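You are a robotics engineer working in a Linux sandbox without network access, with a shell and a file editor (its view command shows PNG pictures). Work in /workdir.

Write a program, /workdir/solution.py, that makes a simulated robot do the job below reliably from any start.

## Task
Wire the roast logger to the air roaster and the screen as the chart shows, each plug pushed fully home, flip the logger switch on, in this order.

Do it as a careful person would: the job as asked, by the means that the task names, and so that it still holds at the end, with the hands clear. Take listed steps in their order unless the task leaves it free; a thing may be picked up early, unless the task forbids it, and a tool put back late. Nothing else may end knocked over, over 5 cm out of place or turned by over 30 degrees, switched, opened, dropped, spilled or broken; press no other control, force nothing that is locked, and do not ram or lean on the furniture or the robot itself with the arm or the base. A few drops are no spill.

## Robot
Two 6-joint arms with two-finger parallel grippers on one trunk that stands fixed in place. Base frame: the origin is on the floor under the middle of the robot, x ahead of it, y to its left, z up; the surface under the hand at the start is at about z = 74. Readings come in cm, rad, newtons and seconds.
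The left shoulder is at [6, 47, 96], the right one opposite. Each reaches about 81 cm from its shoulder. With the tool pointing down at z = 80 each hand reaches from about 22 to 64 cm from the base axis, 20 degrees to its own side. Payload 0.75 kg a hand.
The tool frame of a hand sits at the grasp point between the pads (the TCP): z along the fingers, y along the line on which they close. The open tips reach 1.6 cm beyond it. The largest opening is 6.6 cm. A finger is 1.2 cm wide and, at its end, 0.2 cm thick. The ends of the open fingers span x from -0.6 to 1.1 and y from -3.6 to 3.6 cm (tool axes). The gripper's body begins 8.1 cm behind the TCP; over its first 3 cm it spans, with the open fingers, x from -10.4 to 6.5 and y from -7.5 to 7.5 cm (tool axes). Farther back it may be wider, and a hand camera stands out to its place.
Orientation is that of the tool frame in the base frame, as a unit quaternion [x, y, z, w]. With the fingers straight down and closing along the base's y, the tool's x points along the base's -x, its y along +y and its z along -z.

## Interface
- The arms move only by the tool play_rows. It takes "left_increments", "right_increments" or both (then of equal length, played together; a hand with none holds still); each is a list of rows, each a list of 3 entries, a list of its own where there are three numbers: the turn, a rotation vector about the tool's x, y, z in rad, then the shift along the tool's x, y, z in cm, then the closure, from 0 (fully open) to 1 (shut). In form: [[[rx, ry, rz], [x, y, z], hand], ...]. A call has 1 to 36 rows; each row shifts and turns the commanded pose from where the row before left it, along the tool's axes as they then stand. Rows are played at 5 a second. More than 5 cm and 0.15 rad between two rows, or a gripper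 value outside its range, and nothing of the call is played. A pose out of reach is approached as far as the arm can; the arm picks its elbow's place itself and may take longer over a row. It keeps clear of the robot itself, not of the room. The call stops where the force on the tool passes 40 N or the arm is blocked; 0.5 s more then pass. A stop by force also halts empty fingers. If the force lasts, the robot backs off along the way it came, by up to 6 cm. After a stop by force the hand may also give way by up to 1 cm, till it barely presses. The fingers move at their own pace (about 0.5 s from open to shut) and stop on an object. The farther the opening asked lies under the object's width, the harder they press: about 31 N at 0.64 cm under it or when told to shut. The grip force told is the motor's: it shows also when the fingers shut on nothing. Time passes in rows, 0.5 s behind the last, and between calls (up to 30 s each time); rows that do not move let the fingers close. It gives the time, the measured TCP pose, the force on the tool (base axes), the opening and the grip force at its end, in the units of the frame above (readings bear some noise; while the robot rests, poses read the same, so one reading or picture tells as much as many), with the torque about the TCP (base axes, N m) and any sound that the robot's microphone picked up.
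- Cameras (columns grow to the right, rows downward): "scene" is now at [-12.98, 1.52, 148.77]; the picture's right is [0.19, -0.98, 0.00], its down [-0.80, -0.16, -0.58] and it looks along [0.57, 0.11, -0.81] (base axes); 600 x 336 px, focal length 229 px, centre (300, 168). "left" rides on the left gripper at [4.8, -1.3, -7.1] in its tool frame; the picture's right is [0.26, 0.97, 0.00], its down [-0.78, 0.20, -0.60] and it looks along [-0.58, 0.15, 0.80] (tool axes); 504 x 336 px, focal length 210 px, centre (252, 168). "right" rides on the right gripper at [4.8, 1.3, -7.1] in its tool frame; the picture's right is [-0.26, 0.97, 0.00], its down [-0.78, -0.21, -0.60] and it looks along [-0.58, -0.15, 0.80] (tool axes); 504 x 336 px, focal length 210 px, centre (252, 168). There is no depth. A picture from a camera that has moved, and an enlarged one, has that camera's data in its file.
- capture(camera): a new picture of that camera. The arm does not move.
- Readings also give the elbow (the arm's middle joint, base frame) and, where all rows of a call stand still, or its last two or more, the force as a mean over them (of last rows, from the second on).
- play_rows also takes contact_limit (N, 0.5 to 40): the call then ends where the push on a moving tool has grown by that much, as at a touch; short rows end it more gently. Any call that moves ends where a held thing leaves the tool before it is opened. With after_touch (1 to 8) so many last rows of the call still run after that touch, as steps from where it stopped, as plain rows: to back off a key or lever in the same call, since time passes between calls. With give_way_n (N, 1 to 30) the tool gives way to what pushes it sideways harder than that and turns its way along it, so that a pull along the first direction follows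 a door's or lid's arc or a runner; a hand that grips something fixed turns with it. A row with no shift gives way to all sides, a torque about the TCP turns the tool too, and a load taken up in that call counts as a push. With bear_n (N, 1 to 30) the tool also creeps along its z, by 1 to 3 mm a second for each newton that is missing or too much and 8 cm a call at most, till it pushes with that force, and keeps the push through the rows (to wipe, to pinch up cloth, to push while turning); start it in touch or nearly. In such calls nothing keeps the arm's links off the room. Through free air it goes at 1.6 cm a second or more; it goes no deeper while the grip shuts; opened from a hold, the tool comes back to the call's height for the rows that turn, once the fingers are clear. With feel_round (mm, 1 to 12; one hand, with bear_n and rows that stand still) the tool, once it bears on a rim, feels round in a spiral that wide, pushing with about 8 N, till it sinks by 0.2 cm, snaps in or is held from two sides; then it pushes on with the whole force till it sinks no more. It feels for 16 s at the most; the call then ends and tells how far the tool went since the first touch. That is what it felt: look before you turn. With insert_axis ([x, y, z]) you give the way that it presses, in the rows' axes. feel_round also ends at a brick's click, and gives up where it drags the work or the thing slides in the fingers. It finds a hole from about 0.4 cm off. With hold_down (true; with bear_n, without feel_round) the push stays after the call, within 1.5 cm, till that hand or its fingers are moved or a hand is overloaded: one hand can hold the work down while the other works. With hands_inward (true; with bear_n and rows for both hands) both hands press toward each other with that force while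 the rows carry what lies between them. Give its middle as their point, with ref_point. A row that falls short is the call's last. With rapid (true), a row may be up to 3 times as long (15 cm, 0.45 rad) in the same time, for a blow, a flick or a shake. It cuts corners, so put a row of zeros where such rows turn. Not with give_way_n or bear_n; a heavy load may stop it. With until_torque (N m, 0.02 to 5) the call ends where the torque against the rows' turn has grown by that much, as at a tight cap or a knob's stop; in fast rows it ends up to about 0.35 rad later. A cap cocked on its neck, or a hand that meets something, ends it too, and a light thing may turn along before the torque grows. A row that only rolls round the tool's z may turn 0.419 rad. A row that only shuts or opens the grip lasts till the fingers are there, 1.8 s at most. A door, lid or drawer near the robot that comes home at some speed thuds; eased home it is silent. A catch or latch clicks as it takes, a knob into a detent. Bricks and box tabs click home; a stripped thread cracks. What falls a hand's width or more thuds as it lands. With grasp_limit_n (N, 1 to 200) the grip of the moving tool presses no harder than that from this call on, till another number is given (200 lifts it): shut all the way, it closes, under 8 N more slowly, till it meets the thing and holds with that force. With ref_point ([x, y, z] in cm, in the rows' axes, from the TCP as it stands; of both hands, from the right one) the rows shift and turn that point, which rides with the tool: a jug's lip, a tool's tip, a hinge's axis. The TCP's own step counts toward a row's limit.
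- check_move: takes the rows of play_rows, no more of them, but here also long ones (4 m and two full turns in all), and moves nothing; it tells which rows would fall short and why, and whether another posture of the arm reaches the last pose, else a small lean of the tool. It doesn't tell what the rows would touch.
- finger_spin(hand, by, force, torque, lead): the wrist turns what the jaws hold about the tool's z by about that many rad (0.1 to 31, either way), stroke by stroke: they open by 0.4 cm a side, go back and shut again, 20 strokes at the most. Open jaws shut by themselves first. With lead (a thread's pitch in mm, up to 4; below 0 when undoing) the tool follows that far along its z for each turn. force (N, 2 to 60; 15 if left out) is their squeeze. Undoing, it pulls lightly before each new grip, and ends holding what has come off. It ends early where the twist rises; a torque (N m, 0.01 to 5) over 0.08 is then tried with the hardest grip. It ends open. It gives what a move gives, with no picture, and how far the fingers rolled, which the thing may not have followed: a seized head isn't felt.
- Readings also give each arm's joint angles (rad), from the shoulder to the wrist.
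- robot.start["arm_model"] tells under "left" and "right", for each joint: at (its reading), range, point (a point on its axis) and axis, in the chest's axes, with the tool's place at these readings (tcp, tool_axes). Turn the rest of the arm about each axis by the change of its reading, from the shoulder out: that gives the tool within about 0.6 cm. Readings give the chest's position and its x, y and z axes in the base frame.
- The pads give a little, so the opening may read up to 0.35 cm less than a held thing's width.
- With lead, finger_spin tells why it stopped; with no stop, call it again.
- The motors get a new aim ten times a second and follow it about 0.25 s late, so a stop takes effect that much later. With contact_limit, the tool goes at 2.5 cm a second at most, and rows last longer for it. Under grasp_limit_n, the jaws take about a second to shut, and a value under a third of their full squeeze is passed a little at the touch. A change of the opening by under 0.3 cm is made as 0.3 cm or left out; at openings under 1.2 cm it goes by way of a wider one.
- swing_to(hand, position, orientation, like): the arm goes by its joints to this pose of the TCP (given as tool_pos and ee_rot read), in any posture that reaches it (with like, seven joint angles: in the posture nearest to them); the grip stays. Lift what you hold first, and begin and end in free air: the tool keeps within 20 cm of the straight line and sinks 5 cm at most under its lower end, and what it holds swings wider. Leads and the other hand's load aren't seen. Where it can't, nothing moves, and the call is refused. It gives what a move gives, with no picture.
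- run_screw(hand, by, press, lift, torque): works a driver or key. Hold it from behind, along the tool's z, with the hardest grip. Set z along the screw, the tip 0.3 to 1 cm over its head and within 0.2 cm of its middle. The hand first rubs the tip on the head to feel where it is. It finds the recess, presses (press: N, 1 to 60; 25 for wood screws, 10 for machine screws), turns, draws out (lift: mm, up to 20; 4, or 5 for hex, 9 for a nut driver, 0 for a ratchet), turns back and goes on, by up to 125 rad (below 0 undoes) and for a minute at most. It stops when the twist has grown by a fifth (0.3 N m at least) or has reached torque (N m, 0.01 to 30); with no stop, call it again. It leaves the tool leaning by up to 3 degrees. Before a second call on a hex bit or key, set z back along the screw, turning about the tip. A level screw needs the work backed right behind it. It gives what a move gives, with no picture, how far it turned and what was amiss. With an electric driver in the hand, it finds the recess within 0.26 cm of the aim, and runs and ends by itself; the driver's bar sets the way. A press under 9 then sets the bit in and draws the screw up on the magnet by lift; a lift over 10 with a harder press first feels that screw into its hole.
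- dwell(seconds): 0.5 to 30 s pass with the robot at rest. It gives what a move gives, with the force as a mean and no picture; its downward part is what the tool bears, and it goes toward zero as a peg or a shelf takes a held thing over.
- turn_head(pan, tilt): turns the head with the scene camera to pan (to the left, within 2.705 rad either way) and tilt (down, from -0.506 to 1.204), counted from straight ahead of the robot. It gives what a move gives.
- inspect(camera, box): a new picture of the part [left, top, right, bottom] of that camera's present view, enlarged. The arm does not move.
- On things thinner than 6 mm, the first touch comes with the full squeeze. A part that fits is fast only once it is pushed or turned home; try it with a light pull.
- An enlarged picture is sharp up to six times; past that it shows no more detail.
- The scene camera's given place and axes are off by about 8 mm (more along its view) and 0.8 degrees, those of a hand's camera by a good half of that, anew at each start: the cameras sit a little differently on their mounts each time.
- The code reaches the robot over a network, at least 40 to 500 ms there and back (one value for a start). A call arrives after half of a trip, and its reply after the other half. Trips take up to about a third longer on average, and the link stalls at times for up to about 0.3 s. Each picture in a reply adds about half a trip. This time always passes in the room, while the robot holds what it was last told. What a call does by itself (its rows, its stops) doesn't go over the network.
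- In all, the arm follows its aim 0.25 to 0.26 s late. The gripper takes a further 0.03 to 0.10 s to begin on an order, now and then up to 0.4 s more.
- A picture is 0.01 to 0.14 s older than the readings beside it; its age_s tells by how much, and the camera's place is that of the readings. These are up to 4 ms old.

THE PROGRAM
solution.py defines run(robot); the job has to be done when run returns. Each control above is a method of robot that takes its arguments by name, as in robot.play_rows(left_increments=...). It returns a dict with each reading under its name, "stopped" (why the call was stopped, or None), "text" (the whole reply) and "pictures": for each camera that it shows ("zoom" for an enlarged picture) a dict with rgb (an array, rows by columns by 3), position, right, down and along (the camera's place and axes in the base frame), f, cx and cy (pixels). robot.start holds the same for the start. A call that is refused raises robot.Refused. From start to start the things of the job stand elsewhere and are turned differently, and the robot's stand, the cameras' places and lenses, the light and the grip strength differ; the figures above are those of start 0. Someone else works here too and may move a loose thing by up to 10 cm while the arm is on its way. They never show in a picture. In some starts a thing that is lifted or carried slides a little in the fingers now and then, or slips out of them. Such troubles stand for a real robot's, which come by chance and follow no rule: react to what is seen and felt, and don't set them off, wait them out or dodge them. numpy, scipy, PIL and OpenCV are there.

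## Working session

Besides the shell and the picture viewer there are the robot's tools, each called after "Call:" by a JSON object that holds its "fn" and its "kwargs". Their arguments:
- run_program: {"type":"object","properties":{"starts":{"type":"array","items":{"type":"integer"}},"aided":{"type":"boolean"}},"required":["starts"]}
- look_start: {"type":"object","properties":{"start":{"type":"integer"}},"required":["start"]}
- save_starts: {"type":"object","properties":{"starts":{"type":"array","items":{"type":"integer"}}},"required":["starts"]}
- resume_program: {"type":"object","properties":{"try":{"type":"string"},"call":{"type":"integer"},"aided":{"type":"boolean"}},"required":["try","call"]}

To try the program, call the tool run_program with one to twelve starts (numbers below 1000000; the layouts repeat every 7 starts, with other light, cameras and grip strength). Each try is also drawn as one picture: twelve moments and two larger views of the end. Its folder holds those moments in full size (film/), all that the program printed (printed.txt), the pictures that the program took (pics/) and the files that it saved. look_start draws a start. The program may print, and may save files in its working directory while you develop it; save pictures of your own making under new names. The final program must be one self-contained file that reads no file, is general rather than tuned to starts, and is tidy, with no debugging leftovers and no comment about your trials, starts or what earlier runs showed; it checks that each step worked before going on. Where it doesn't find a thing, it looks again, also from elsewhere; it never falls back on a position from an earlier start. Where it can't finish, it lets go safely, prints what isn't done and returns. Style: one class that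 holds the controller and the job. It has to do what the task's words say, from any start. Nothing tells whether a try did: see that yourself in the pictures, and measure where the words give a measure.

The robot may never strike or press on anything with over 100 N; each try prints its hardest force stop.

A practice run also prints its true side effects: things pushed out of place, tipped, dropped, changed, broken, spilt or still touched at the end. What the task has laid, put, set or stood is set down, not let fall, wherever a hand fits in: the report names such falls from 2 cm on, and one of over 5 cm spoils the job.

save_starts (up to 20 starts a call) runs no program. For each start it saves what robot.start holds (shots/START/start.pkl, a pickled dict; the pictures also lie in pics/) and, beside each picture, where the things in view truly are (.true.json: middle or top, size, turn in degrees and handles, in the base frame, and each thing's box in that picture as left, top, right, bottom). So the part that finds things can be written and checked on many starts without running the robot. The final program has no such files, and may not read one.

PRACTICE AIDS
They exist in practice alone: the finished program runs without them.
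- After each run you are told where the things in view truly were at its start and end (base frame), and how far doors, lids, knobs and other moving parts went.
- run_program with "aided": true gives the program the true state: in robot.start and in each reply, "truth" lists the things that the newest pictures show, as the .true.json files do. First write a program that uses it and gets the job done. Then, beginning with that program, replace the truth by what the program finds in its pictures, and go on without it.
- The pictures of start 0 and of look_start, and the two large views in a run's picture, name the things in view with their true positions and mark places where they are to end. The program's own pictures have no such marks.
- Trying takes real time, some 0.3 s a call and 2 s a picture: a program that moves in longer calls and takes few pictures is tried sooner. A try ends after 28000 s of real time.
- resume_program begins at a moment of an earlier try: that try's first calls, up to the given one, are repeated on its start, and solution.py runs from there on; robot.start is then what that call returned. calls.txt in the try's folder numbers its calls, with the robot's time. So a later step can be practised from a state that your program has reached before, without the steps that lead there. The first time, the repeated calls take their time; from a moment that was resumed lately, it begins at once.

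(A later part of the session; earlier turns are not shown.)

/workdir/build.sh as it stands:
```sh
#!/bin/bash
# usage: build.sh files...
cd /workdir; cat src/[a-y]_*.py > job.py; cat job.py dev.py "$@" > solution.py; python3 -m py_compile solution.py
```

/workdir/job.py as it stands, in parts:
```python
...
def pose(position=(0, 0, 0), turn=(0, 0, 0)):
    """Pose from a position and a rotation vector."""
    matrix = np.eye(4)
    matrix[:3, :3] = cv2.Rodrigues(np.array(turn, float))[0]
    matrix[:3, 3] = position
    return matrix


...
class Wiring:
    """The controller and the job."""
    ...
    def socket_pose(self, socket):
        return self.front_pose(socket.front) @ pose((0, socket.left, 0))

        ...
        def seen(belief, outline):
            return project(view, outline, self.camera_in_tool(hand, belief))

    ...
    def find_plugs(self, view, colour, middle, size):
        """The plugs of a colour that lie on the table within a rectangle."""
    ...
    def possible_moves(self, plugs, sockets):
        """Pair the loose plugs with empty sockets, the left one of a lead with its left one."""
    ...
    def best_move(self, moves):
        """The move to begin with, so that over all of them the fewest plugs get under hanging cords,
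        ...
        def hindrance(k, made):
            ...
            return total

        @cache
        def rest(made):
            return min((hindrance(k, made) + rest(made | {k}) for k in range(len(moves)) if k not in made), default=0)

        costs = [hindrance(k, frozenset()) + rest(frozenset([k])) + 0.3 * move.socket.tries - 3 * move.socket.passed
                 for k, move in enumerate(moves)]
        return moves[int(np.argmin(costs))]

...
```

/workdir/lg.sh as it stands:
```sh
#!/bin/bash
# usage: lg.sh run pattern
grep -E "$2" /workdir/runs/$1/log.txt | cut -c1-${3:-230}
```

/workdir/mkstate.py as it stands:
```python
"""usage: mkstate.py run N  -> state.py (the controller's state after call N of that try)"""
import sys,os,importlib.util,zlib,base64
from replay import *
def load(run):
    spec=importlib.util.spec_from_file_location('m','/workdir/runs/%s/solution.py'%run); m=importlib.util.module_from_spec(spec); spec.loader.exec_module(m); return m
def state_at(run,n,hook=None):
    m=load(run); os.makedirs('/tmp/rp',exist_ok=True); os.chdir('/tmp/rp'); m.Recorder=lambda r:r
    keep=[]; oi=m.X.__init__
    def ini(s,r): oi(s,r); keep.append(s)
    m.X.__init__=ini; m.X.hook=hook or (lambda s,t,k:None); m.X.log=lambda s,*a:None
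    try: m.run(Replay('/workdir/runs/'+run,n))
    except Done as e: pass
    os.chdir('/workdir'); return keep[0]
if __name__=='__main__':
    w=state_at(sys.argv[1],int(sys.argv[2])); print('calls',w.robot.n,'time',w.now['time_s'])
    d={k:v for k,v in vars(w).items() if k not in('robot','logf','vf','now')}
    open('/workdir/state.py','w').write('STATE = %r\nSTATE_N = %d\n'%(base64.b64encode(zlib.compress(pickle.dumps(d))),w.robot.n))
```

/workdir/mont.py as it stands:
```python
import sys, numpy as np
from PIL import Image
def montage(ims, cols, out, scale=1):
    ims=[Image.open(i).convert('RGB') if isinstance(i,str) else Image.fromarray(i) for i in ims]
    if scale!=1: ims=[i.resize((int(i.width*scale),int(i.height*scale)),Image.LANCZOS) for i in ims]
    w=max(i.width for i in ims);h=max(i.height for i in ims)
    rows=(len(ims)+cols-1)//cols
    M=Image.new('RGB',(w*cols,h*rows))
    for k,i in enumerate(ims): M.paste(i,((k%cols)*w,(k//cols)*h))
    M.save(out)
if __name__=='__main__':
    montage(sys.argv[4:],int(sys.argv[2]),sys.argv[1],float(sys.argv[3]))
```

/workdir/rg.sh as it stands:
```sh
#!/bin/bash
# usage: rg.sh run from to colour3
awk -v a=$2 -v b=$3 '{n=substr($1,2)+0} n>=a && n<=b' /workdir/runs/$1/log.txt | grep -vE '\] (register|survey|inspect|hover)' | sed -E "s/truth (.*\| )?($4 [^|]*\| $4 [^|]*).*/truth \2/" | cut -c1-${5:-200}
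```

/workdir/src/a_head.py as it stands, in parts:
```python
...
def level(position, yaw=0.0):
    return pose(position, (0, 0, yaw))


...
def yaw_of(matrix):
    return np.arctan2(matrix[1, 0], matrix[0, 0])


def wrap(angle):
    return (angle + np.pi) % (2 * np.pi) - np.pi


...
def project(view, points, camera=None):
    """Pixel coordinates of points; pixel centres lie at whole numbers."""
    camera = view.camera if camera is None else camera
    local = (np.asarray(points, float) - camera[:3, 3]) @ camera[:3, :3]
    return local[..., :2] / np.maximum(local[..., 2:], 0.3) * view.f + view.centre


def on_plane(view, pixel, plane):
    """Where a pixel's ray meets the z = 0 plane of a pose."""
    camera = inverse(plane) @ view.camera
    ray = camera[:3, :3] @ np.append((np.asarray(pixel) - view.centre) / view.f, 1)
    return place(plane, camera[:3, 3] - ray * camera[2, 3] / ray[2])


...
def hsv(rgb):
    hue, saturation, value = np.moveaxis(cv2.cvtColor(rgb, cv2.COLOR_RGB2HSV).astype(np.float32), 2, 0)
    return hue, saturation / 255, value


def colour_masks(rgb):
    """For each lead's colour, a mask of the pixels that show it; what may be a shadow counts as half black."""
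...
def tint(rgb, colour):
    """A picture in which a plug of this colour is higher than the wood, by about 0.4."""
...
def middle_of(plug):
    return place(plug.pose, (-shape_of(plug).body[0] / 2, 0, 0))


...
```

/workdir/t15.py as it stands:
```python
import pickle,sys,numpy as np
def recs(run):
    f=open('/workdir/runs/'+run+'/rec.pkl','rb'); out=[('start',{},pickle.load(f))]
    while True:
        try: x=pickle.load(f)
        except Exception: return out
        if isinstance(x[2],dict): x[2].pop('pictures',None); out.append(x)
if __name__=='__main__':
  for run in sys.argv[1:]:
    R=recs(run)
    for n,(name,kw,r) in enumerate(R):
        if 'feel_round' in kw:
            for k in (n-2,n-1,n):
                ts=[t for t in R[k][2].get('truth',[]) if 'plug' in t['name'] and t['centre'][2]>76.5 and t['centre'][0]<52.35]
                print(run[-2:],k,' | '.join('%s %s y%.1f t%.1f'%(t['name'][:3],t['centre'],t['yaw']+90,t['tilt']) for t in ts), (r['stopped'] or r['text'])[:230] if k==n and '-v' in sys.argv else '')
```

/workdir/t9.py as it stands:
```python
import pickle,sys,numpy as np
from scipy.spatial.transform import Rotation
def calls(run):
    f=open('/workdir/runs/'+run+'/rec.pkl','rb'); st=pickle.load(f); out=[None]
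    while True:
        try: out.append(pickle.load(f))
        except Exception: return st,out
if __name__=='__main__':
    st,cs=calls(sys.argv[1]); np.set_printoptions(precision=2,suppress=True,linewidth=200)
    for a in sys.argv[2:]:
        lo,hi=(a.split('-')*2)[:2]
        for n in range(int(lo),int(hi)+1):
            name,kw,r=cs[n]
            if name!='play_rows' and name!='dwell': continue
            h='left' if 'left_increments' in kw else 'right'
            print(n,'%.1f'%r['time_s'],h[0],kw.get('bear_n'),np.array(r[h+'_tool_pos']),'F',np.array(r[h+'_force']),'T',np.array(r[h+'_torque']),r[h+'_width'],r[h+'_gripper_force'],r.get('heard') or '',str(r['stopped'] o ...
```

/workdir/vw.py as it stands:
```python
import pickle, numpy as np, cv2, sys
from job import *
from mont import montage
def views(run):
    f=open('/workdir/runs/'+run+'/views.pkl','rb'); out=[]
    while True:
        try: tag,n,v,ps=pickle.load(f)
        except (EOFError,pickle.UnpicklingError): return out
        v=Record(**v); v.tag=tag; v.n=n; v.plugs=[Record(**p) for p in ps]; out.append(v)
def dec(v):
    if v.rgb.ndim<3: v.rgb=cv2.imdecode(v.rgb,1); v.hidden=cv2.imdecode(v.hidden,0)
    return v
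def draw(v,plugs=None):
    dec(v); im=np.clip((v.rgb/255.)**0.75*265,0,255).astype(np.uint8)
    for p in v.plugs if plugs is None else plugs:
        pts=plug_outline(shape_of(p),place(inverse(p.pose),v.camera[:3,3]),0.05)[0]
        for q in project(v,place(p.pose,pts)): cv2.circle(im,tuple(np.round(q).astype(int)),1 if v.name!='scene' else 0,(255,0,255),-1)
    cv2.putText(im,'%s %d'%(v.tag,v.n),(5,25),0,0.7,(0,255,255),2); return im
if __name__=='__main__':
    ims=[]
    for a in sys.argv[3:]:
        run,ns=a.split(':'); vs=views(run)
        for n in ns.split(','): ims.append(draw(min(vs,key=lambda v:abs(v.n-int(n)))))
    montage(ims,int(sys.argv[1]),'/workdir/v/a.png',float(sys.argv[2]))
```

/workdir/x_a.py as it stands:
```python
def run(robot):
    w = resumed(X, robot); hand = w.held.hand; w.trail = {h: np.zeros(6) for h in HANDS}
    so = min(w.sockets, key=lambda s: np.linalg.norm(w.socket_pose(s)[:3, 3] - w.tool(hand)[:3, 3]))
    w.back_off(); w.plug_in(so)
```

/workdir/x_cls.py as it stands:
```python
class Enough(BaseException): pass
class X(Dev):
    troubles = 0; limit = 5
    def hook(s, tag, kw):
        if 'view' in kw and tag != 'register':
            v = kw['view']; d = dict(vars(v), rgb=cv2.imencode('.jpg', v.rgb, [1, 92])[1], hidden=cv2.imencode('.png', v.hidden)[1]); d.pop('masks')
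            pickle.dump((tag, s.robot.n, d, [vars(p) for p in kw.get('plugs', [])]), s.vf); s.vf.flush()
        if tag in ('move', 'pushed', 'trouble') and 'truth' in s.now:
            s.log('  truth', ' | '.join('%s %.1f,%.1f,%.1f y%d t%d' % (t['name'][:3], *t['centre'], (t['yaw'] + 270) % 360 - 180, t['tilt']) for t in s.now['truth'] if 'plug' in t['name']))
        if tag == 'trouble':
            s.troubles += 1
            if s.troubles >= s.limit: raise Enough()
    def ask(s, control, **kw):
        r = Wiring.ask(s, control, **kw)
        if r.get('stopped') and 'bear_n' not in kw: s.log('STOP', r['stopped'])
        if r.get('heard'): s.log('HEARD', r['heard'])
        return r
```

Call:
{"fn": "resume_program", "kwargs": {"try": "022_start17", "call": 150}}

```text
start 17: the program ran to its end; ended at 305 s after 19 calls; force stops 0; side effects: none; picture: runs/025_start17/film.png
truly, at the start (base frame, cm): green lead middle [29.5, 33.6, 74.3]; green plug middle [44.4, 38.6, 74.6], turned -90.0 degrees; green plug middle [44.4, 28.6, 74.6], turned -90.0 degrees; yellow lead middle [30.1, 6.2, 74.4]; yellow plug middle [45.8, 7.4, 74.6], turned -101.0 degrees; yellow plug middle [43.1, -2.3, 74.6], turned -107.0 degrees; red lead middle [34.0, 17.2, 74.4]; red plug middle [49.1, 22.9, 74.6], turned -87.0 degrees; red plug middle [48.5, 13.2, 74.6], turned -91.0 degrees; black lead middle [34.2, -8.7, 74.3]; black plug middle [46.4, -8.6, 74.7], turned -114.0 degrees; black plug middle [42.4, -17.8, 74.7], turned -114.0 degrees; blue lead middle [34.7, -26.4, 74.3]; blue plug middle [47.5, -28.9, 74.7], turned -124.0 degrees; blue plug middle [41.9, -37.2, 74.7], turned -124.0 degrees; logger switch middle [58.0, -12.3, 82.6],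 turned to 8.0 degrees (shut 8.0, open -8.0)
truly, at the end (base frame, cm): green lead middle [34.3, 33.4, 75.1]; green plug middle [44.4, 28.6, 74.6], turned -87.0 degrees; yellow lead middle [30.2, 6.6, 74.3]; yellow plug middle [45.8, 7.4, 74.6], turned -101.0 degrees; yellow plug middle [43.1, -2.3, 74.6], turned -107.0 degrees; red lead middle [38.6, 13.3, 75.8]; red plug middle [52.5, 24.0, 78.2], turned -90.0 degrees; red plug middle [52.5, 1.5, 78.2], turned -90.0 degrees; black lead middle [34.2, -8.9, 74.3]; black plug middle [46.5, -8.6, 74.7], turned -113.0 degrees; black plug middle [42.4, -17.8, 74.7], turned -114.0 degrees; blue lead middle [34.7, -26.4, 74.3]; blue plug middle [47.5, -28.9, 74.7], turned -124.0 degrees; blue plug middle [41.9, -37.2, 74.7], turned -124.0 degrees; logger switch middle [58.0, -12.3, 82.6], turned to 8.0 degrees (shut 8.0, open -8.0); wiring chart middle [82.4, -1.6, 91.3], turned -89.0 degrees
truly, parts that move: logger switch turns from 8 (shut) to -8 (open) degrees: 8 at the start, 8 to 8 on the way, 8 at the end
```

```bash
cd /workdir && ./lg.sh 025_start17 'line|enter|push|gap|HEARD|STOP'; python3 mkstate.py 022_start17 380 && ./build.sh state.py x_cls.py x_a.py
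```

```text
[154 268s] line tip=[-2.837  0.457  0.08 ] r=[ 0.005 -0.007  0.011]
[156 271s] line tip=[-1.675 -0.346  0.026] r=[-0.001  0.002 -0.008]
[158 274s] line tip=[-0.633  0.009 -0.013] r=[ 0.003  0.002 -0.002]
[160 276s] line tip=[-0.387 -0.002  0.049] r=[ 0.001  0.002 -0.003]
[161 278s] entered p=[-1.243 -0.027 -0.104]
[162 283s] pushed force=7 heard= p=[-0.701  0.088 -0.086] f=[-7.7  1.6  0.4] why=
[163 283s] gap p=[-0.702  0.041 -0.054] tip=[ 0.798  0.056 -0.034] r=[-0.007 -0.013  0.01 ] sure=True
[164 289s] pushed force=11 heard= p=[-0.38   0.089 -0.092] f=[-13.5   2.5   2.2] why=
[165 289s] HEARD snap
[165 296s] pushed force=16 heard=snap p=[ 0.05   0.137 -0.076] f=[-21.5   9.5   1.4] why=
[166 296s] STOP stopped in row 13 (left hand): the arm was blocked; the commanded pose is now the measured one
[166 299s] pushed force=20 heard=snap p=[ 0.172  0.092 -0.033] f=[ 1.8 -2.5  0.9] why=): the arm was blocked; the commanded pose
[167 301s] pushed force=0 heard=snap p=[ 0.17   0.078 -0.027] f=[-11.   12.4   4. ] why=
the black plug sits askew in the fingers
the red plug sits askew in the fingers
calls 380 time 730.4
```

Call:
{"fn": "resume_program", "kwargs": {"try": "022_start17", "call": 380}}

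```text
start 17: the program ran to its end; ended at 772 s after 19 calls; force stops 5, the hardest at 40 N; side effects: none; picture: runs/026_start17/film.png
truly, at the start (base frame, cm): green lead middle [29.5, 33.6, 74.3]; green plug middle [44.4, 38.6, 74.6], turned -90.0 degrees; green plug middle [44.4, 28.6, 74.6], turned -90.0 degrees; yellow lead middle [30.1, 6.2, 74.4]; yellow plug middle [45.8, 7.4, 74.6], turned -101.0 degrees; yellow plug middle [43.1, -2.3, 74.6], turned -107.0 degrees; red lead middle [34.0, 17.2, 74.4]; red plug middle [49.1, 22.9, 74.6], turned -87.0 degrees; red plug middle [48.5, 13.2, 74.6], turned -91.0 degrees; black lead middle [34.2, -8.7, 74.3]; black plug middle [46.4, -8.6, 74.7], turned -114.0 degrees; black plug middle [42.4, -17.8, 74.7], turned -114.0 degrees; blue lead middle [34.7, -26.4, 74.3]; blue plug middle [47.5, -28.9, 74.7], turned -124.0 degrees; blue plug middle [41.9, -37.2, 74.7], turned -124.0 degrees; logger switch middle [58.0, -12.3, 82.6], turned to 8.0 degrees (shut 8.0, open -8.0)
truly, at the end (base frame, cm): green lead middle [41.5, 15.1, 76.2]; green plug middle [52.5, 34.0, 78.2], turned -90.0 degrees; green plug middle [52.5, -3.5, 78.2], turned -90.0 degrees; yellow lead middle [41.6, 10.8, 75.8]; yellow plug middle [52.5, 29.1, 78.2], turned -92.0 degrees; yellow plug middle [52.5, -8.5, 78.2], turned -90.0 degrees; red lead middle [40.3, 23.6, 75.1]; red plug middle [52.5, 24.0, 78.2], turned -90.0 degrees; red plug middle [52.0, 18.8, 74.6], turned -152.0 degrees; black lead middle [43.2, 16.6, 76.5]; black plug middle [52.6, 19.0, 78.2], turned -90.0 degrees; black plug middle [52.6, 6.5, 78.2], turned -90.0 degrees; blue lead middle [34.7, -26.4, 74.3]; blue plug middle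 [47.5, -28.9, 74.7], turned -124.0 degrees; blue plug middle [41.9, -37.2, 74.7], turned -124.0 degrees; logger switch middle [58.0, -12.3, 82.6], turned to 8.0 degrees (shut 8.0, open -8.0)
truly, parts that move: logger switch turns from 8 (shut) to -8 (open) degrees: 8 at the start, 8 to 8 on the way, 8 at the end
```

```bash
cd /workdir && ./lg.sh 026_start17 'line|enter|push|gap|HEARD|STOP|hold' 150; ./rg.sh 022_start17 370 383 bla
```

```text
[382 733s] hold share=1.0 merit=1.616 along=0.156 across=0.033 r=[-0.003 -0.009 -0.012] slid=False
[384 736s] hold share=0.885 merit=1.481 along=0.033 across=0.005 r=[-0.002 -0.008 -0.003] slid=False
[384 736s] line tip=[-2.925  0.352  0.075] r=[ 0.007 -0.002 -0.001]
[386 739s] hold share=0.967 merit=1.58 along=-0.084 across=0.01 r=[-0.002  0.009  0.004] slid=False
[386 739s] line tip=[-1.556 -0.294 -0.066] r=[-0.002 -0.001 -0.   ]
[388 742s] hold share=0.933 merit=1.535 along=-0.067 across=0.015 r=[-0.001 -0.004  0.004] slid=False
[388 742s] line tip=[-0.706  0.015 -0.017] r=[ 0.001  0.003 -0.002]
[390 744s] hold share=0.933 merit=1.506 along=-0.067 across=0.016 r=[0.004 0.002 0.005] slid=False
[390 744s] line tip=[-0.273 -0.075  0.046] r=[ 0.001  0.003 -0.002]
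[391 747s] entered p=[-0.993  0.06  -0.178]
[392 751s] pushed force=7 heard= p=[-0.551  0.075 -0.17 ] f=[-6.4 -0.1  0.7] why=
[393 751s] hold share=0.862 merit=1.145 along=-0.036 across=0.026 r=[ 0.004 -0.009  0.003] slid=False
[393 751s] gap p=[-0.551  0.075 -0.17 ] tip=[ 0.848  0.068 -0.154] r=[-0.005 -0.012 -0.005] sure=True
[394 757s] pushed force=11 heard= p=[-0.17   0.102 -0.183] f=[-10.7  -0.4  -0.2] why=
[395 757s] HEARD snap
[395 763s] pushed force=16 heard=snap p=[ 0.111  0.111 -0.175] f=[-18.3   3.2   0.4] why=
[396 763s] STOP stopped in row 13 (left hand): the arm was blocked; the commanded pose is now the measured one
[396 766s] pushed force=20 heard=snap p=[ 0.137  0.064 -0.135] f=[0.3 0.7 0.7] why=): the arm was blocked; the commanded pose
[397 768s] pushed force=0 heard=snap p=[ 0.145  0.034 -0.144] f=[ 1.5 -4.2  4.1] why=
[370 713s] miss d=[ 0.014 -0.065 -0.014]
[371 715s] shut width=1.28
[372 717s] lifted f=[ 1.5 -1.8 -3.9] width=1.28
[373 717s] hold share=0.963 merit=1.781 along=-0.146 across=0.056 r=[0.012 0.02  0.005] slid=False
[375 722s] hold share=0.897 merit=1.391 along=0.041 across=0.037 r=[-0.001  0.003 -0.014] slid=False
[375 722s] line tip=[-3.572  0.387  0.044] r=[ 0.007  0.001 -0.003]
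[377 725s] hold share=0.9 merit=1.421 along=0.064 across=0.029 r=[-0.002  0.002 -0.011] slid=False
[377 725s] line tip=[-2.354 -0.219  0.013] r=[-0.     0.001 -0.002]
[379 728s] hold share=0.933 merit=1.524 along=0.081 across=0.025 r=[ 0.002 -0.006 -0.01 ] slid=False
[379 728s] line tip=[-1.261 -0.149 -0.019] r=[-0.003  0.001 -0.003]
[381 746s] felt p=[-0.827 -0.761  1.037] why=): it sank and bears again, or is held fro
[382 746s] hold share=0.675 merit=0.866 along=0.01 across=0.571 r=[ 0.022  0.365 -0.005] slid=True
[382 746s] gap p=[-0.842 -0.805  1.049] r=[-0.004  0.062 -0.084] sure=False
```

```bash
cd /workdir && python3 vw.py 3 0.9 022_start17:118,172,418 022_start18:165,260,277 && ./rg.sh 022_start17 163 190 red 170
```

```text
[163 287s] hold share=0.978 merit=1.835 along=-0.285 across=0.147 r=[ 0.001 -0.124  0.01 ] slid=True
[163 287s] gap p=[-1.371 -0.077 -0.237] r=[ 0.042 -0.084  0.01 ] sure=True
[165 291s] hold share=0.938 merit=1.83 along=0.103 across=0.015 r=[-0.004 -0.026 -0.005] slid=False
[165 291s] trouble what=the red plug sits askew in the fingers
[165 291s]   truth red 52.5,24.0,78.2 y0 t90 | red 42.3,1.7,80.2 y0 t95 
[179 308s] move colour=black p=[47.833 -9.137 74.833] yaw=-0.384 to=18.978 hand=left ease=-0.001 lean=0.659 roll=0.0
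[179 308s]   truth red 52.5,24.0,78.2 y0 t90 | red 48.7,13.0,74.6 y8 t90 
[180 308s] pass hand=right spot=[40.843  3.    74.901] yaw=0.0
[186 325s] near share=1.0 p=[47.808 -9.162 74.914] r=[-0.403  0.013 -0.008]
[188 328s] miss d=[-0.041 -0.029  0.129]
[189 329s] shut width=1.28
[190 332s] lifted f=[ 0.6  0.4 -3.8] width=1.28
```

View /workdir/v/a.png

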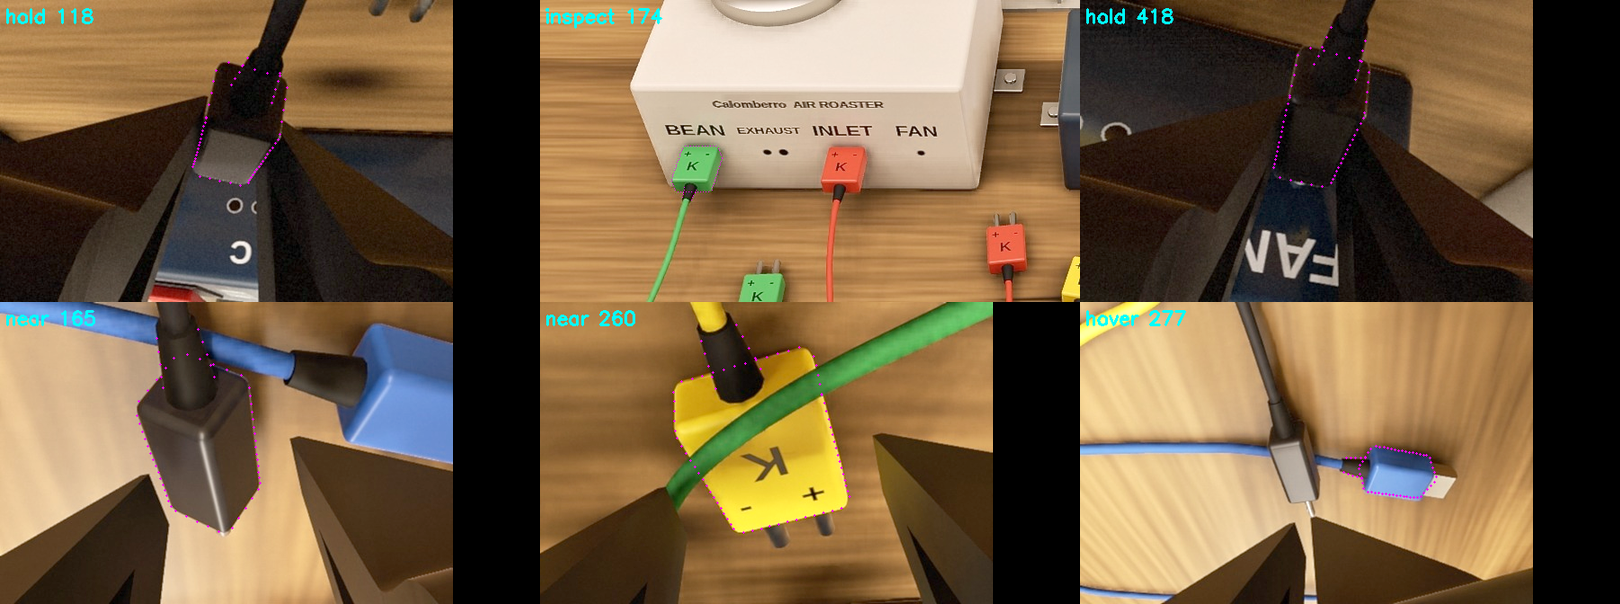

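```bash
cd /workdir && python3 vw.py 3 0.95 022_start18:252,256,265,274,285,294 && ./rg.sh 022_start18 254 266 yel 170; python3 t9.py 022_start18 263-267
```

```text
[254 447s] move colour=yellow p=[48.372 -0.844 74.588] yaw=0.328 to=-8.081 hand=right ease=0.24 lean=0.419 roll=0.0
[254 447s]   truth yel 43.8,7.8,74.6 y19 t90 | yel 47.0,-1.7,74.6 y19 t90 
[260 460s] near share=0.967 p=[48.043 -0.882 74.564] r=[ 0.331  0.023 -0.016]
[262 464s] miss d=[-0.467  0.085 -0.391]
[263 465s] shut width=2.41
[264 468s] lifted f=[ 11.1   6.1 -11.1] width=2.41
[265 468s] hold share=0.864 merit=1.354 along=0.335 across=0.218 r=[0.043 0.002 0.008] slid=True
[266 468s] STOP stopped in row 3 (right hand): the force on the tool passed its limit at 40 N (the readings are from after the stop); the commanded pose is now the measur
[266 468s] HEARD thud
[266 469s] trouble what=the yellow plug slipped out of the fingers
[266 469s]   truth yel 43.8,7.8,74.6 y19 t90 | yel 46.0,-2.3,74.6 y30 t90 
263 465.0 r None [47.41 -2.42 76.28] F [-5.1 -3.   7.6] T [-0.17  0.07 -0.08] 2.41 33.6  
264 467.6 r None [45.17 -4.49 81.49] F [ 11.1   6.1 -11.1] T [ 0.28 -0.28  0.22] 2.41 33.0  
266 469.3 r None [45.06 -5.41 82.44] F [-5.5 -7.   1.4] T [-0.12 -0.01 -0.03] 0.0 26.2 thud stopped in row 3 (right hand): the force on the tool passed its limit at 40 N (the readings are from after the stop); the commanded pose is now the measured one
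267 471.3 r None [45.07 -5.44 82.43] F [-1.9 -3.3 -0.4] T [ 0.06 -0.03  0.02] 1.0 0.0  
```

View /workdir/v/a.png

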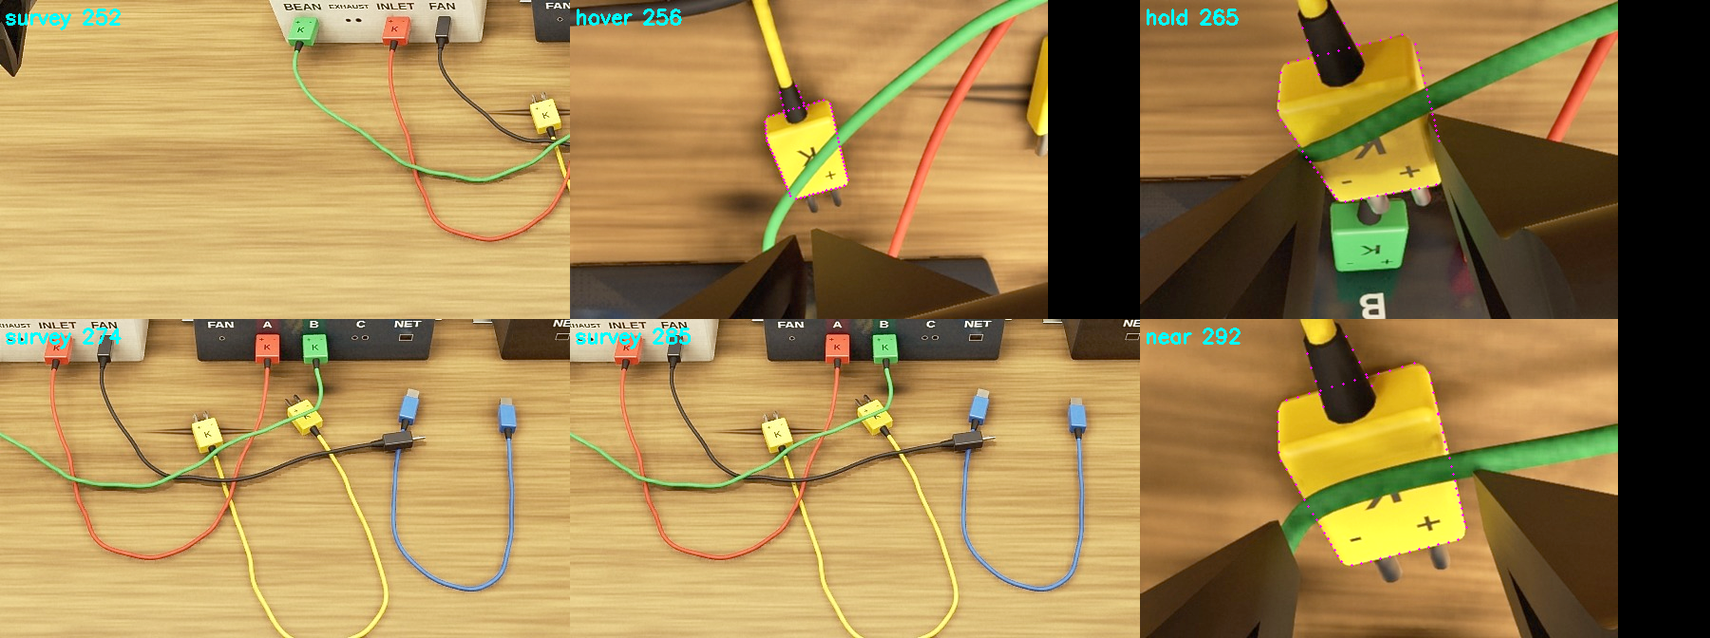

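```bash
cd /workdir && cat t8.py; cat t17.py; cat > t24.py <<'EOF'
import sys,pickle
from vw import *
import job
from mkstate import state_at
w=Wiring.__new__(Wiring); vars(w).update(pickle.load(open('w20_14.pkl','rb'))) if False else None
s=state_at('022_start18',252); d={k:v for k,v in vars(s).items() if k not in('robot','logf','vf')}; pickle.dump(d,open('w18.pkl','wb'))
EOF
python3 t24.py
```

```text
# order that the planner picks in each layout (static plugs)
import json,time,mkstate
from job import *
import pickle; w=Wiring.__new__(Wiring); vars(w).update(pickle.load(open("w16.pkl","rb")))
for s in range(7):
    t=json.load(open(f'shots/{s}/pics/000_scene.true.json'))['things']
    plugs=[Record(colour=x['name'].split()[0],pose=level(x['centre'],np.radians(x['yaw']+90))@pose((1.5,0,0))) for x in t if 'plug' in x['name']]
    for so in w.sockets: so.done=False
    out=[]; t0=time.time()
    while True:
        due=[so for so in w.sockets if not so.done and so.kind!='net']
        if not due: break
        m=w.best_move(w.possible_moves(plugs,due)); m.socket.done=True; plugs=[p for p in plugs if p is not m.plug]
        d=w.direct_way(m.plug,m.socket); out.append('%s%.0f>%.0f%s'%(m.plug.colour[:3],m.plug.pose[1,3],w.socket_pose(m.socket)[1,3],'*' if d.ease<=0 else '(%s%.0f,%.0f,%.2f)'%(d.hand[0],np.degrees(np.arcsin(d.grip[0,2])),np.degrees(turn_of(d.roll)[0]),d.ease)))
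    print(s,' '.join(out),'%.1fs'%(time.time()-t0))
# in-hand fits against truth
import sys,time
from vw import *
from t15 import recs
np.set_printoptions(precision=2,suppress=True,linewidth=200)
ims=[]
for s in ('14','16'):
    w=Wiring.__new__(Wiring); vars(w).update(pickle.load(open('w20_%s.pkl'%s,'rb'))); R=recs('020_start'+s)
    for v in views('020_start'+s):
        if v.tag!='hold' or v.plugs[0].colour not in sys.argv[1]: continue
        dec(v); v.masks=colour_masks(v.rgb); old=v.plugs[0]
        tool=v.camera@inverse(w.camera_in_tool(v.name))
        ts=[t for t in R[v.n][2]['truth'] if t['name']==old.colour+' plug' and np.linalg.norm(np.array(t['centre'])-tool[:3,3])<4]
        if not ts: continue
        tr=90-ts[0]['tilt']
        if abs(tr)<4 and v.n%5: continue
        lean=np.arcsin(tool[:3,2]@(old.pose[:3,0]*(1,1,0))) if abs(tr)<4 else LEAN
        guess=tool@inverse(grip_on(old,lean))@pose((0,0,-0.35))
        t0=time.time(); p=w.fit_held_plug(v,old.colour,guess)
        print(s,v.n,old.colour,'true',tr,'old %.0f %.2f'%(np.degrees(-np.arcsin(old.pose[2,0])),old.share),'new %.0f share %.2f merit %.2f'%(np.degrees(-np.arcsin(p.pose[2,0])),p.share,p.merit),(inverse(guess)@p.pose@pose((-1.5,0,0)))[:3,3]+(1.5,0,0),'%.1fs'%(time.time()-t0))
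        if abs(np.degrees(-np.arcsin(p.pose[2,0]))-tr)>5: ims.append(draw(v,[p]))
if ims: montage(ims[:12],4,'/workdir/v/a.png',0.7)
the fingers did not close on the black plug alone
```

```bash
cd /workdir && cat > t25.py <<'EOF'
# loose-plug detection against truth: usage t25.py colours runs...
import sys,time,os
from vw import *
from t15 import recs
np.set_printoptions(precision=1,suppress=True,linewidth=200)
w=Wiring.__new__(Wiring); vars(w).update(pickle.load(open('w18.pkl','rb')))
ims=[]; hit=miss=false=0; seen=set()
for run in sys.argv[2:]:
    tf='runs/%s/truth.pkl'%run
    if not os.path.exists(tf): pickle.dump([r[2].get('truth',[]) for r in recs(run)],open(tf,'wb'))
    T=pickle.load(open(tf,'rb'))
    for v in views(run):
        if v.tag not in('survey','hover'): continue
        for colour in sys.argv[1].split(','):
            ts=[t for t in T[v.n] if t['name']==colour+' plug' and not(t['centre'][2]>77.9 and t['centre'][0]>51.5)]
            dec(v); mid=on_plane(v,np.array(v.rgb.shape[1::-1])/2,level((0,0,74.6))); size=(34,44) if v.tag=='survey' else (9,9)
            if v.tag=='survey': mid=np.array([37,mid[1]])
            px=[project(v,t['centre']) for t in ts]
            ins=[t for t,p in zip(ts,px) if (np.abs(np.array(t['centre'][:2])-mid[:2])<np.array(size)/2-1.5).all() and (p>25).all() and (p<np.array(v.rgb.shape[1::-1])-25).all()]
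            key=(run,v.tag,colour,round(mid[1]/20),str([np.round(t['centre']) for t in ins]))
            if not ins or key in seen: continue
            seen.add(key); v.masks=colour_masks(v.rgb); ps=w.find_plugs(v,colour,mid,size); bad=False
            def same(p,t): return np.linalg.norm((middle_of(p)-t['centre'])[:2])<1.8 and abs(wrap(yaw_of(p.pose)-np.radians(t['yaw']+90)))<0.4
            for t in ins:
                if any(same(p,t) for p in ps): hit+=1
                else: miss+=1; bad=True; print('MISS',run,v.tag,v.n,colour,t['centre'],t['yaw']+90,t['tilt'])
            for p in ps:
                if not any(same(p,t) for t in ts): false+=1; bad=True; print('FALSE',run,v.tag,v.n,colour,middle_of(p),'%.0f'%np.degrees(yaw_of(p.pose)),'score %.2f share %.2f merit %.2f'%(p.score,p.share,p.merit))
            if bad: ims.append(draw(v,ps))
print('hit',hit,'miss',miss,'false',false)
if ims: montage(ims[:9],3,'/workdir/v/a.png',0.9)
EOF
time python3 t25.py black 020_start14 020_start16 022_start15 022_start17 022_start18
```

```text
FALSE 020_start14 survey 468 black [51.3 18.1 74.9] -170 score 1.69 share 0.81 merit 1.34
MISS 020_start16 survey 614 black [50.5, 6.8, 75.1] 6.0 70
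FALSE 020_start16 survey 614 black [51.   6.6 74.8] -174 score 1.73 share 0.93 merit 1.55
MISS 022_start17 survey 257 black [49.6, -12.8, 75.7] -74.0 54
FALSE 022_start17 survey 257 black [ 50.5 -13.   74.8] -134 score 1.62 share 0.80 merit 1.36
FALSE 022_start17 survey 361 black [36.1 18.3 75.2] 75 score 1.36 share 0.72 merit 1.01
FALSE 022_start18 survey 159 black [ 45.6 -12.7  75.2] -15 score 1.31 share 0.68 merit 0.78
FALSE 022_start18 survey 274 black [ 45.8 -12.6  75.2] -14 score 1.44 share 0.84 merit 0.98
MISS 022_start18 hover 277 black [42.3, -11.8, 75.3] -83.0 92
FALSE 022_start18 hover 277 black [ 46.8 -12.8  74.9] -22 score 1.40 share 0.76 merit 0.85
MISS 022_start18 survey 334 black [48.4, -10.9, 77.6] -73.0 73
FALSE 022_start18 survey 334 black [ 50.5 -10.9  75. ] -67 score 1.81 share 0.90 merit 1.57
hit 72 miss 4 false 8
real	0m45.378s
user	0m44.735s
sys	0m0.856s
```

View /workdir/v/a.png

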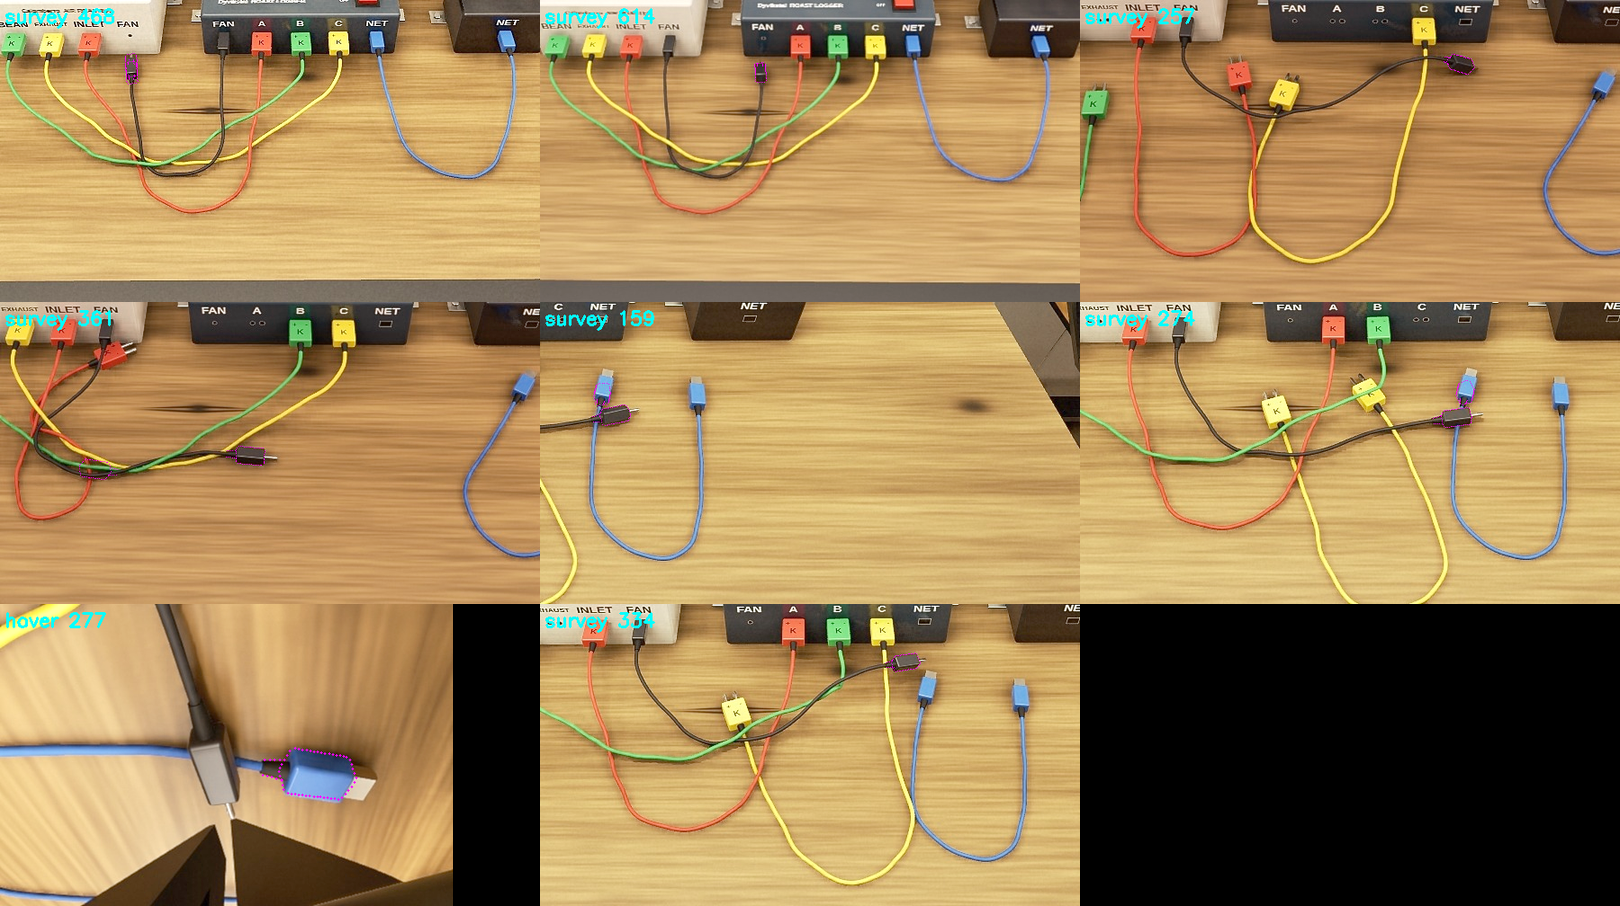

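```bash
cd /workdir && cat > t26.py <<'EOF'
from vw import *
w=Wiring.__new__(Wiring); vars(w).update(pickle.load(open('w18.pkl','rb')))
ims=[]
for run,n in (('022_start18',277),('022_start18',161),('022_start17',182)):
    v=dec(min(views(run),key=lambda v:abs(v.n-n))); v.masks=colour_masks(v.rgb)
    h,s,val=hsv(v.rgb); m=v.masks['black']
    if n==277: print([(int(h[y,x]),round(float(s[y,x]),2),int(val[y,x])) for x,y in ((237,190),(222,180),(240,210),(100,250),(400,60))])
    ims+=[v.rgb,np.uint8(np.dstack([m*255]*3)),np.uint8(np.dstack([np.clip((tint(v.rgb,'black')+3)*255,0,255)]*3))]
montage(ims,3,'v/a.png',0.7)
EOF
python3 t26.py
```

```text
[(15, 0.15, 158), (16, 0.18, 146), (14, 0.16, 165), (19, 0.44, 233), (15, 0.64, 172)]
```

View /workdir/v/a.png

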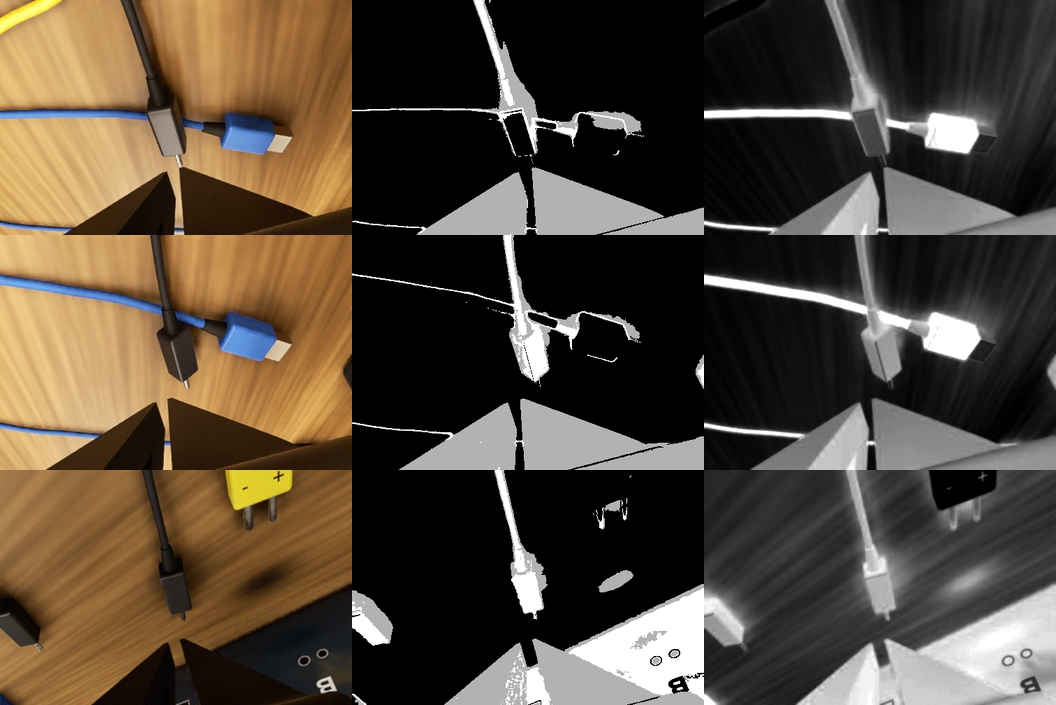

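```bash
cd /workdir && cat > t27.py <<'EOF'
import pickle,sys,re
from job import *
import job,inspect,textwrap
w=Wiring.__new__(Wiring); vars(w).update(pickle.load(open("w18.pkl","rb")))
src=textwrap.dedent(inspect.getsource(Wiring.best_move)).replace("    return moves[int","    print([(m.plug.colour[:3],round(m.plug.pose[1,3]),round(hindrance(k,frozenset()),2),round(float(c),2)) for k,(m,c) in enumerate(zip(moves,costs))])\n    return moves[int")
exec(src,vars(job)); 
for run,n in (('022_start18',177),('022_start18',111),('022_start17',179),('022_start17',230)):
    T=pickle.load(open('runs/%s/truth.pkl'%run,'rb')); ts={}
    for k in range(n-4,n+1):
        for t in T[k]:
            if 'plug' in t['name']: ts[(t['name'],round(t['centre'][1]))]=t
    plugs=[Record(colour=x['name'].split()[0],pose=level(x['centre'],np.radians(x['yaw']+90))@pose((1.5,0,0))) for x in ts.values() if x['centre'][2]<77]
    for so in w.sockets: so.tries=0; so.passed=False; so.done=any(x['centre'][2]>77 and abs(x['centre'][1]-w.socket_pose(so)[1,3])<1.5 for x in ts.values())
    job.best_move(w,w.possible_moves(plugs,[so for so in w.sockets if not so.done and so.kind!='net']))
EOF
python3 t27.py; python3 t8.py; ./lg.sh 022_start17 'move|trouble' 140
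```

```text
[('gre', 43, np.float64(0.0), 1.28), ('gre', 33, np.float64(0.3), 0.99), ('yel', 8, np.float64(0.16), 0.61), ('yel', -1, np.float64(0.07), 0.59), ('bla', -16, np.float64(0.0), 1.32)]
[('gre', 43, np.float64(0.0), 1.46), ('gre', 33, np.float64(0.3), 1.27), ('yel', 8, np.float64(0.0), 0.8), ('yel', -1, np.float64(0.04), 1.64), ('bla', -7, np.float64(0.35), 0.74), ('bla', -17, np.float64(2.0), 3.31)]
[('gre', 29, np.float64(0.12), 0.87), ('yel', 7, np.float64(0.35), 1.28), ('yel', -3, np.float64(0.09), 1.25), ('red', 13, np.float64(0.01), 0.58), ('bla', -9, np.float64(0.3), 0.54), ('bla', -18, np.float64(2.0), 3.23)]
[('gre', 29, np.float64(0.12), 0.89), ('yel', 7, np.float64(0.35), 1.15), ('yel', -3, np.float64(0.16), 0.57), ('red', 13, np.float64(0.02), 0.62), ('bla', -7, np.float64(0.17), 1.4)]
0 yel-2>-9(r24,0,0.17) red18>1(l31,0,0.08) red28>24(l17,0,0.26) gre37>34(l17,0,0.12) yel8>29(l24,0,0.28) bla-4>19* gre29>-4* bla-13>6(r24,40,0.07) 1.2s
1 gre29>34(l17,0,0.22) yel-1>-9(r24,0,0.21) red24>24(l24,0,0.23) gre19>-4* red14>1(l38,0,0.16) yel9>29(l24,0,0.28) bla-7>19* bla-17>6(r24,40,0.07) 1.2s
2 yel-1>-9(r24,0,0.16) red16>1(l38,0,0.16) red26>24(l24,0,0.23) bla-5>19* yel9>29(l24,0,0.28) bla-15>6(r24,40,0.07) gre35>-4* gre44>34(l17,0,0.11) 1.2s
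3 gre39>34(l17,0,0.10) red23>24(l24,0,0.28) bla-9>19(l38,0,0.02) yel-3>-9(r24,0,0.20) gre29>-4* yel7>29(l24,0,0.28) bla-18>6(r24,40,0.07) red13>1(l38,0,0.16) 1.2s
4 red26>24(l24,0,0.15) yel8>29(l24,0,0.28) red16>1(l31,0,0.12) bla-7>19* yel-1>-9(r24,0,0.25) bla-17>6(r24,40,0.07) gre33>-4* gre43>34(l17,0,0.16) 1.2s
5 yel-2>-9(r24,0,0.17) red14>1(l38,0,0.16) red25>24(l24,0,0.30) yel7>29(l24,0,0.28) bla-11>19* bla-19>6(r24,40,0.03) gre35>-4* gre45>34(l17,0,0.14) 1.2s
6 red22>24(l17,0,0.28) yel7>29(l24,0,0.28) red13>1(l31,0,0.07) bla-8>19* bla-18>6(r24,40,0.07) yel-3>-9(r24,0,0.29) gre31>-4* gre40>34(l17,0,0.10) 1.2s
[50 64s] move colour=green p=[45.916 38.573 74.841] yaw=-0.005 to=33.978 hand=left ease=0.08 lean=0.289 roll=0.0
[78 122s] move colour=red p=[50.318 22.793 75.172] yaw=0.053 to=23.978 hand=left ease=0.266 lean=0.419 roll=0.0
[107 189s] move colour=black p=[47.71  -9.224 74.864] yaw=-0.405 to=18.978 hand=left ease=0.01 lean=0.659 roll=0.0
[118 212s] trouble what=the black plug sits askew in the fingers
[132 230s] move colour=red p=[50.11  13.263 74.805] yaw=0.082 to=1.441 hand=left ease=0.158 lean=0.659 roll=0.0
[165 291s] trouble what=the red plug sits askew in the fingers
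[179 308s] move colour=black p=[47.833 -9.137 74.833] yaw=-0.384 to=18.978 hand=left ease=-0.001 lean=0.659 roll=0.0
[199 346s] move colour=black p=[40.78   3.229 74.915] yaw=0.232 to=18.978 hand=left ease=0.297 lean=0.419 roll=0.0
[227 401s] move colour=yellow p=[44.568 -2.739 74.762] yaw=-0.283 to=-8.559 hand=right ease=0.202 lean=0.419 roll=0.0
[258 475s] move colour=green p=[45.99  28.695 74.749] yaw=0.056 to=-3.559 hand=left ease=-1.0 lean=0.419 roll=0.0
[278 512s] move colour=green p=[41.774 -0.773 74.82 ] yaw=-0.708 to=-3.559 hand=left ease=-1.0 lean=0.419 roll=0.0
[298 548s] move colour=green p=[34.532 -0.624 74.76 ] yaw=-0.721 to=-3.559 hand=right ease=0.131 lean=0.419 roll=0.0
[330 621s] move colour=yellow p=[47.391  6.918 74.886] yaw=-0.301 to=28.978 hand=left ease=0.252 lean=0.419 roll=0.0
[362 693s] move colour=black p=[37.821  0.496 74.93 ] yaw=-1.673 to=6.441 hand=left ease=0.241 lean=0.419 roll=0.0
[384 749s] trouble what=the black plug sits askew in the fingers
[398 770s] move colour=black p=[38.344  0.952 74.911] yaw=-1.335 to=6.441 hand=left ease=0.241 lean=0.419 roll=0.0
[437 849s] move colour=red p=[52.746 17.476 74.855] yaw=-1.117 to=1.441 hand=right ease=-0.059 lean=0.549 roll=0.0
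[439 849s] trouble what=no hand can take the red plug where it lies
[445 849s] move colour=red p=[52.746 17.476 74.855] yaw=-1.116 to=1.441 hand=right ease=-0.059 lean=0.549 roll=0.0
[447 849s] trouble what=no hand can take the red plug where it lies
```

```bash
cd /workdir && time python3 t25.py yellow,red,green,blue 020_start14 020_start16 022_start15 022_start17 022_start18
```

```text
MISS 022_start18 survey 49 yellow [43.8, 7.8, 74.6] 19.0 90
MISS 022_start18 survey 49 yellow [47.0, -1.7, 74.6] 19.0 90
MISS 022_start18 survey 274 yellow [43.8, 7.8, 74.6] 19.0 90
MISS 022_start18 survey 304 yellow [43.8, 7.8, 74.6] 19.0 90
MISS 022_start18 survey 334 yellow [43.8, 7.8, 74.6] 19.0 90
hit 130 miss 5 false 0
real	0m34.893s
user	0m34.007s
sys	0m1.144s
```

```bash
cd /workdir && cat > t26.py <<'EOF'
from vw import *
w=Wiring.__new__(Wiring); vars(w).update(pickle.load(open('w18.pkl','rb')))
ims=[]
for run,n in (('022_start18',48),('022_start18',274),('022_start17',48)):
    v=dec(min(views(run),key=lambda v:abs(v.n-n))); v.masks=colour_masks(v.rgb)
    h,s,val=hsv(v.rgb); m=v.masks['yellow']
    T=pickle.load(open('runs/%s/truth.pkl'%run,'rb'))
    for t in T[v.n]:
        if t['name']=='yellow plug':
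            x,y=project(v,np.array(t['centre'])+(0,0,0.6)).astype(int); sl=np.s_[y-6:y+7,x-6:x+7]
            print('plug',np.percentile(h[sl],[25,50,75]),np.percentile(s[sl],[25,50,75]).round(2),np.percentile(val[sl],[25,50,75]),np.median(v.rgb[sl],axis=(0,1)))
    sl=np.s_[200:,:]; print('wood',np.percentile(h[sl],[5,50,95]),np.percentile(s[sl],[5,50,95]).round(2),np.percentile(val[sl],[5,50,95]),np.median(v.rgb[sl],axis=(0,1)))
    ims+=[v.rgb,np.uint8(np.dstack([m*255]*3))]
montage(ims,2,'v/a.png',0.8)
EOF
python3 t26.py
```

```text
plug [28. 29. 29.] [0.45 0.46 0.48] [240. 244. 248.] [244. 240. 133.]Traceback (most recent call last):
  File "/workdir/t26.py", line 11, in <module>
    print('plug',np.percentile(h[sl],[25,50,75]),np.percentile(s[sl],[25,50,75]).round(2),np.percentile(val[sl],[25,50,75]),np.median(v.rgb[sl],axis=(0,1)))
                 ~~~~~~~~~~~~~^^^^^^^^^^^^^^^^^^
    return _quantile_unchecked(
        a, q, axis, out, overwrite_input, method, keepdims, weights)
    return _ureduce(a,
                    func=_quantile_ureduce_func,
    ...<5 lines>...
                    overwrite_input=overwrite_input,
                    method=method)
    r = func(a, **kwargs)
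    result = _quantile(arr,
                       quantiles=q,
    ...<2 lines>...
                       out=out,
                       weights=wgt)
    slices_having_nans = np.isnan(arr[-1, ...])
                                  ~~~^^^^^^^^^
IndexError: index -1 is out of bounds for axis 0 with size 0
```

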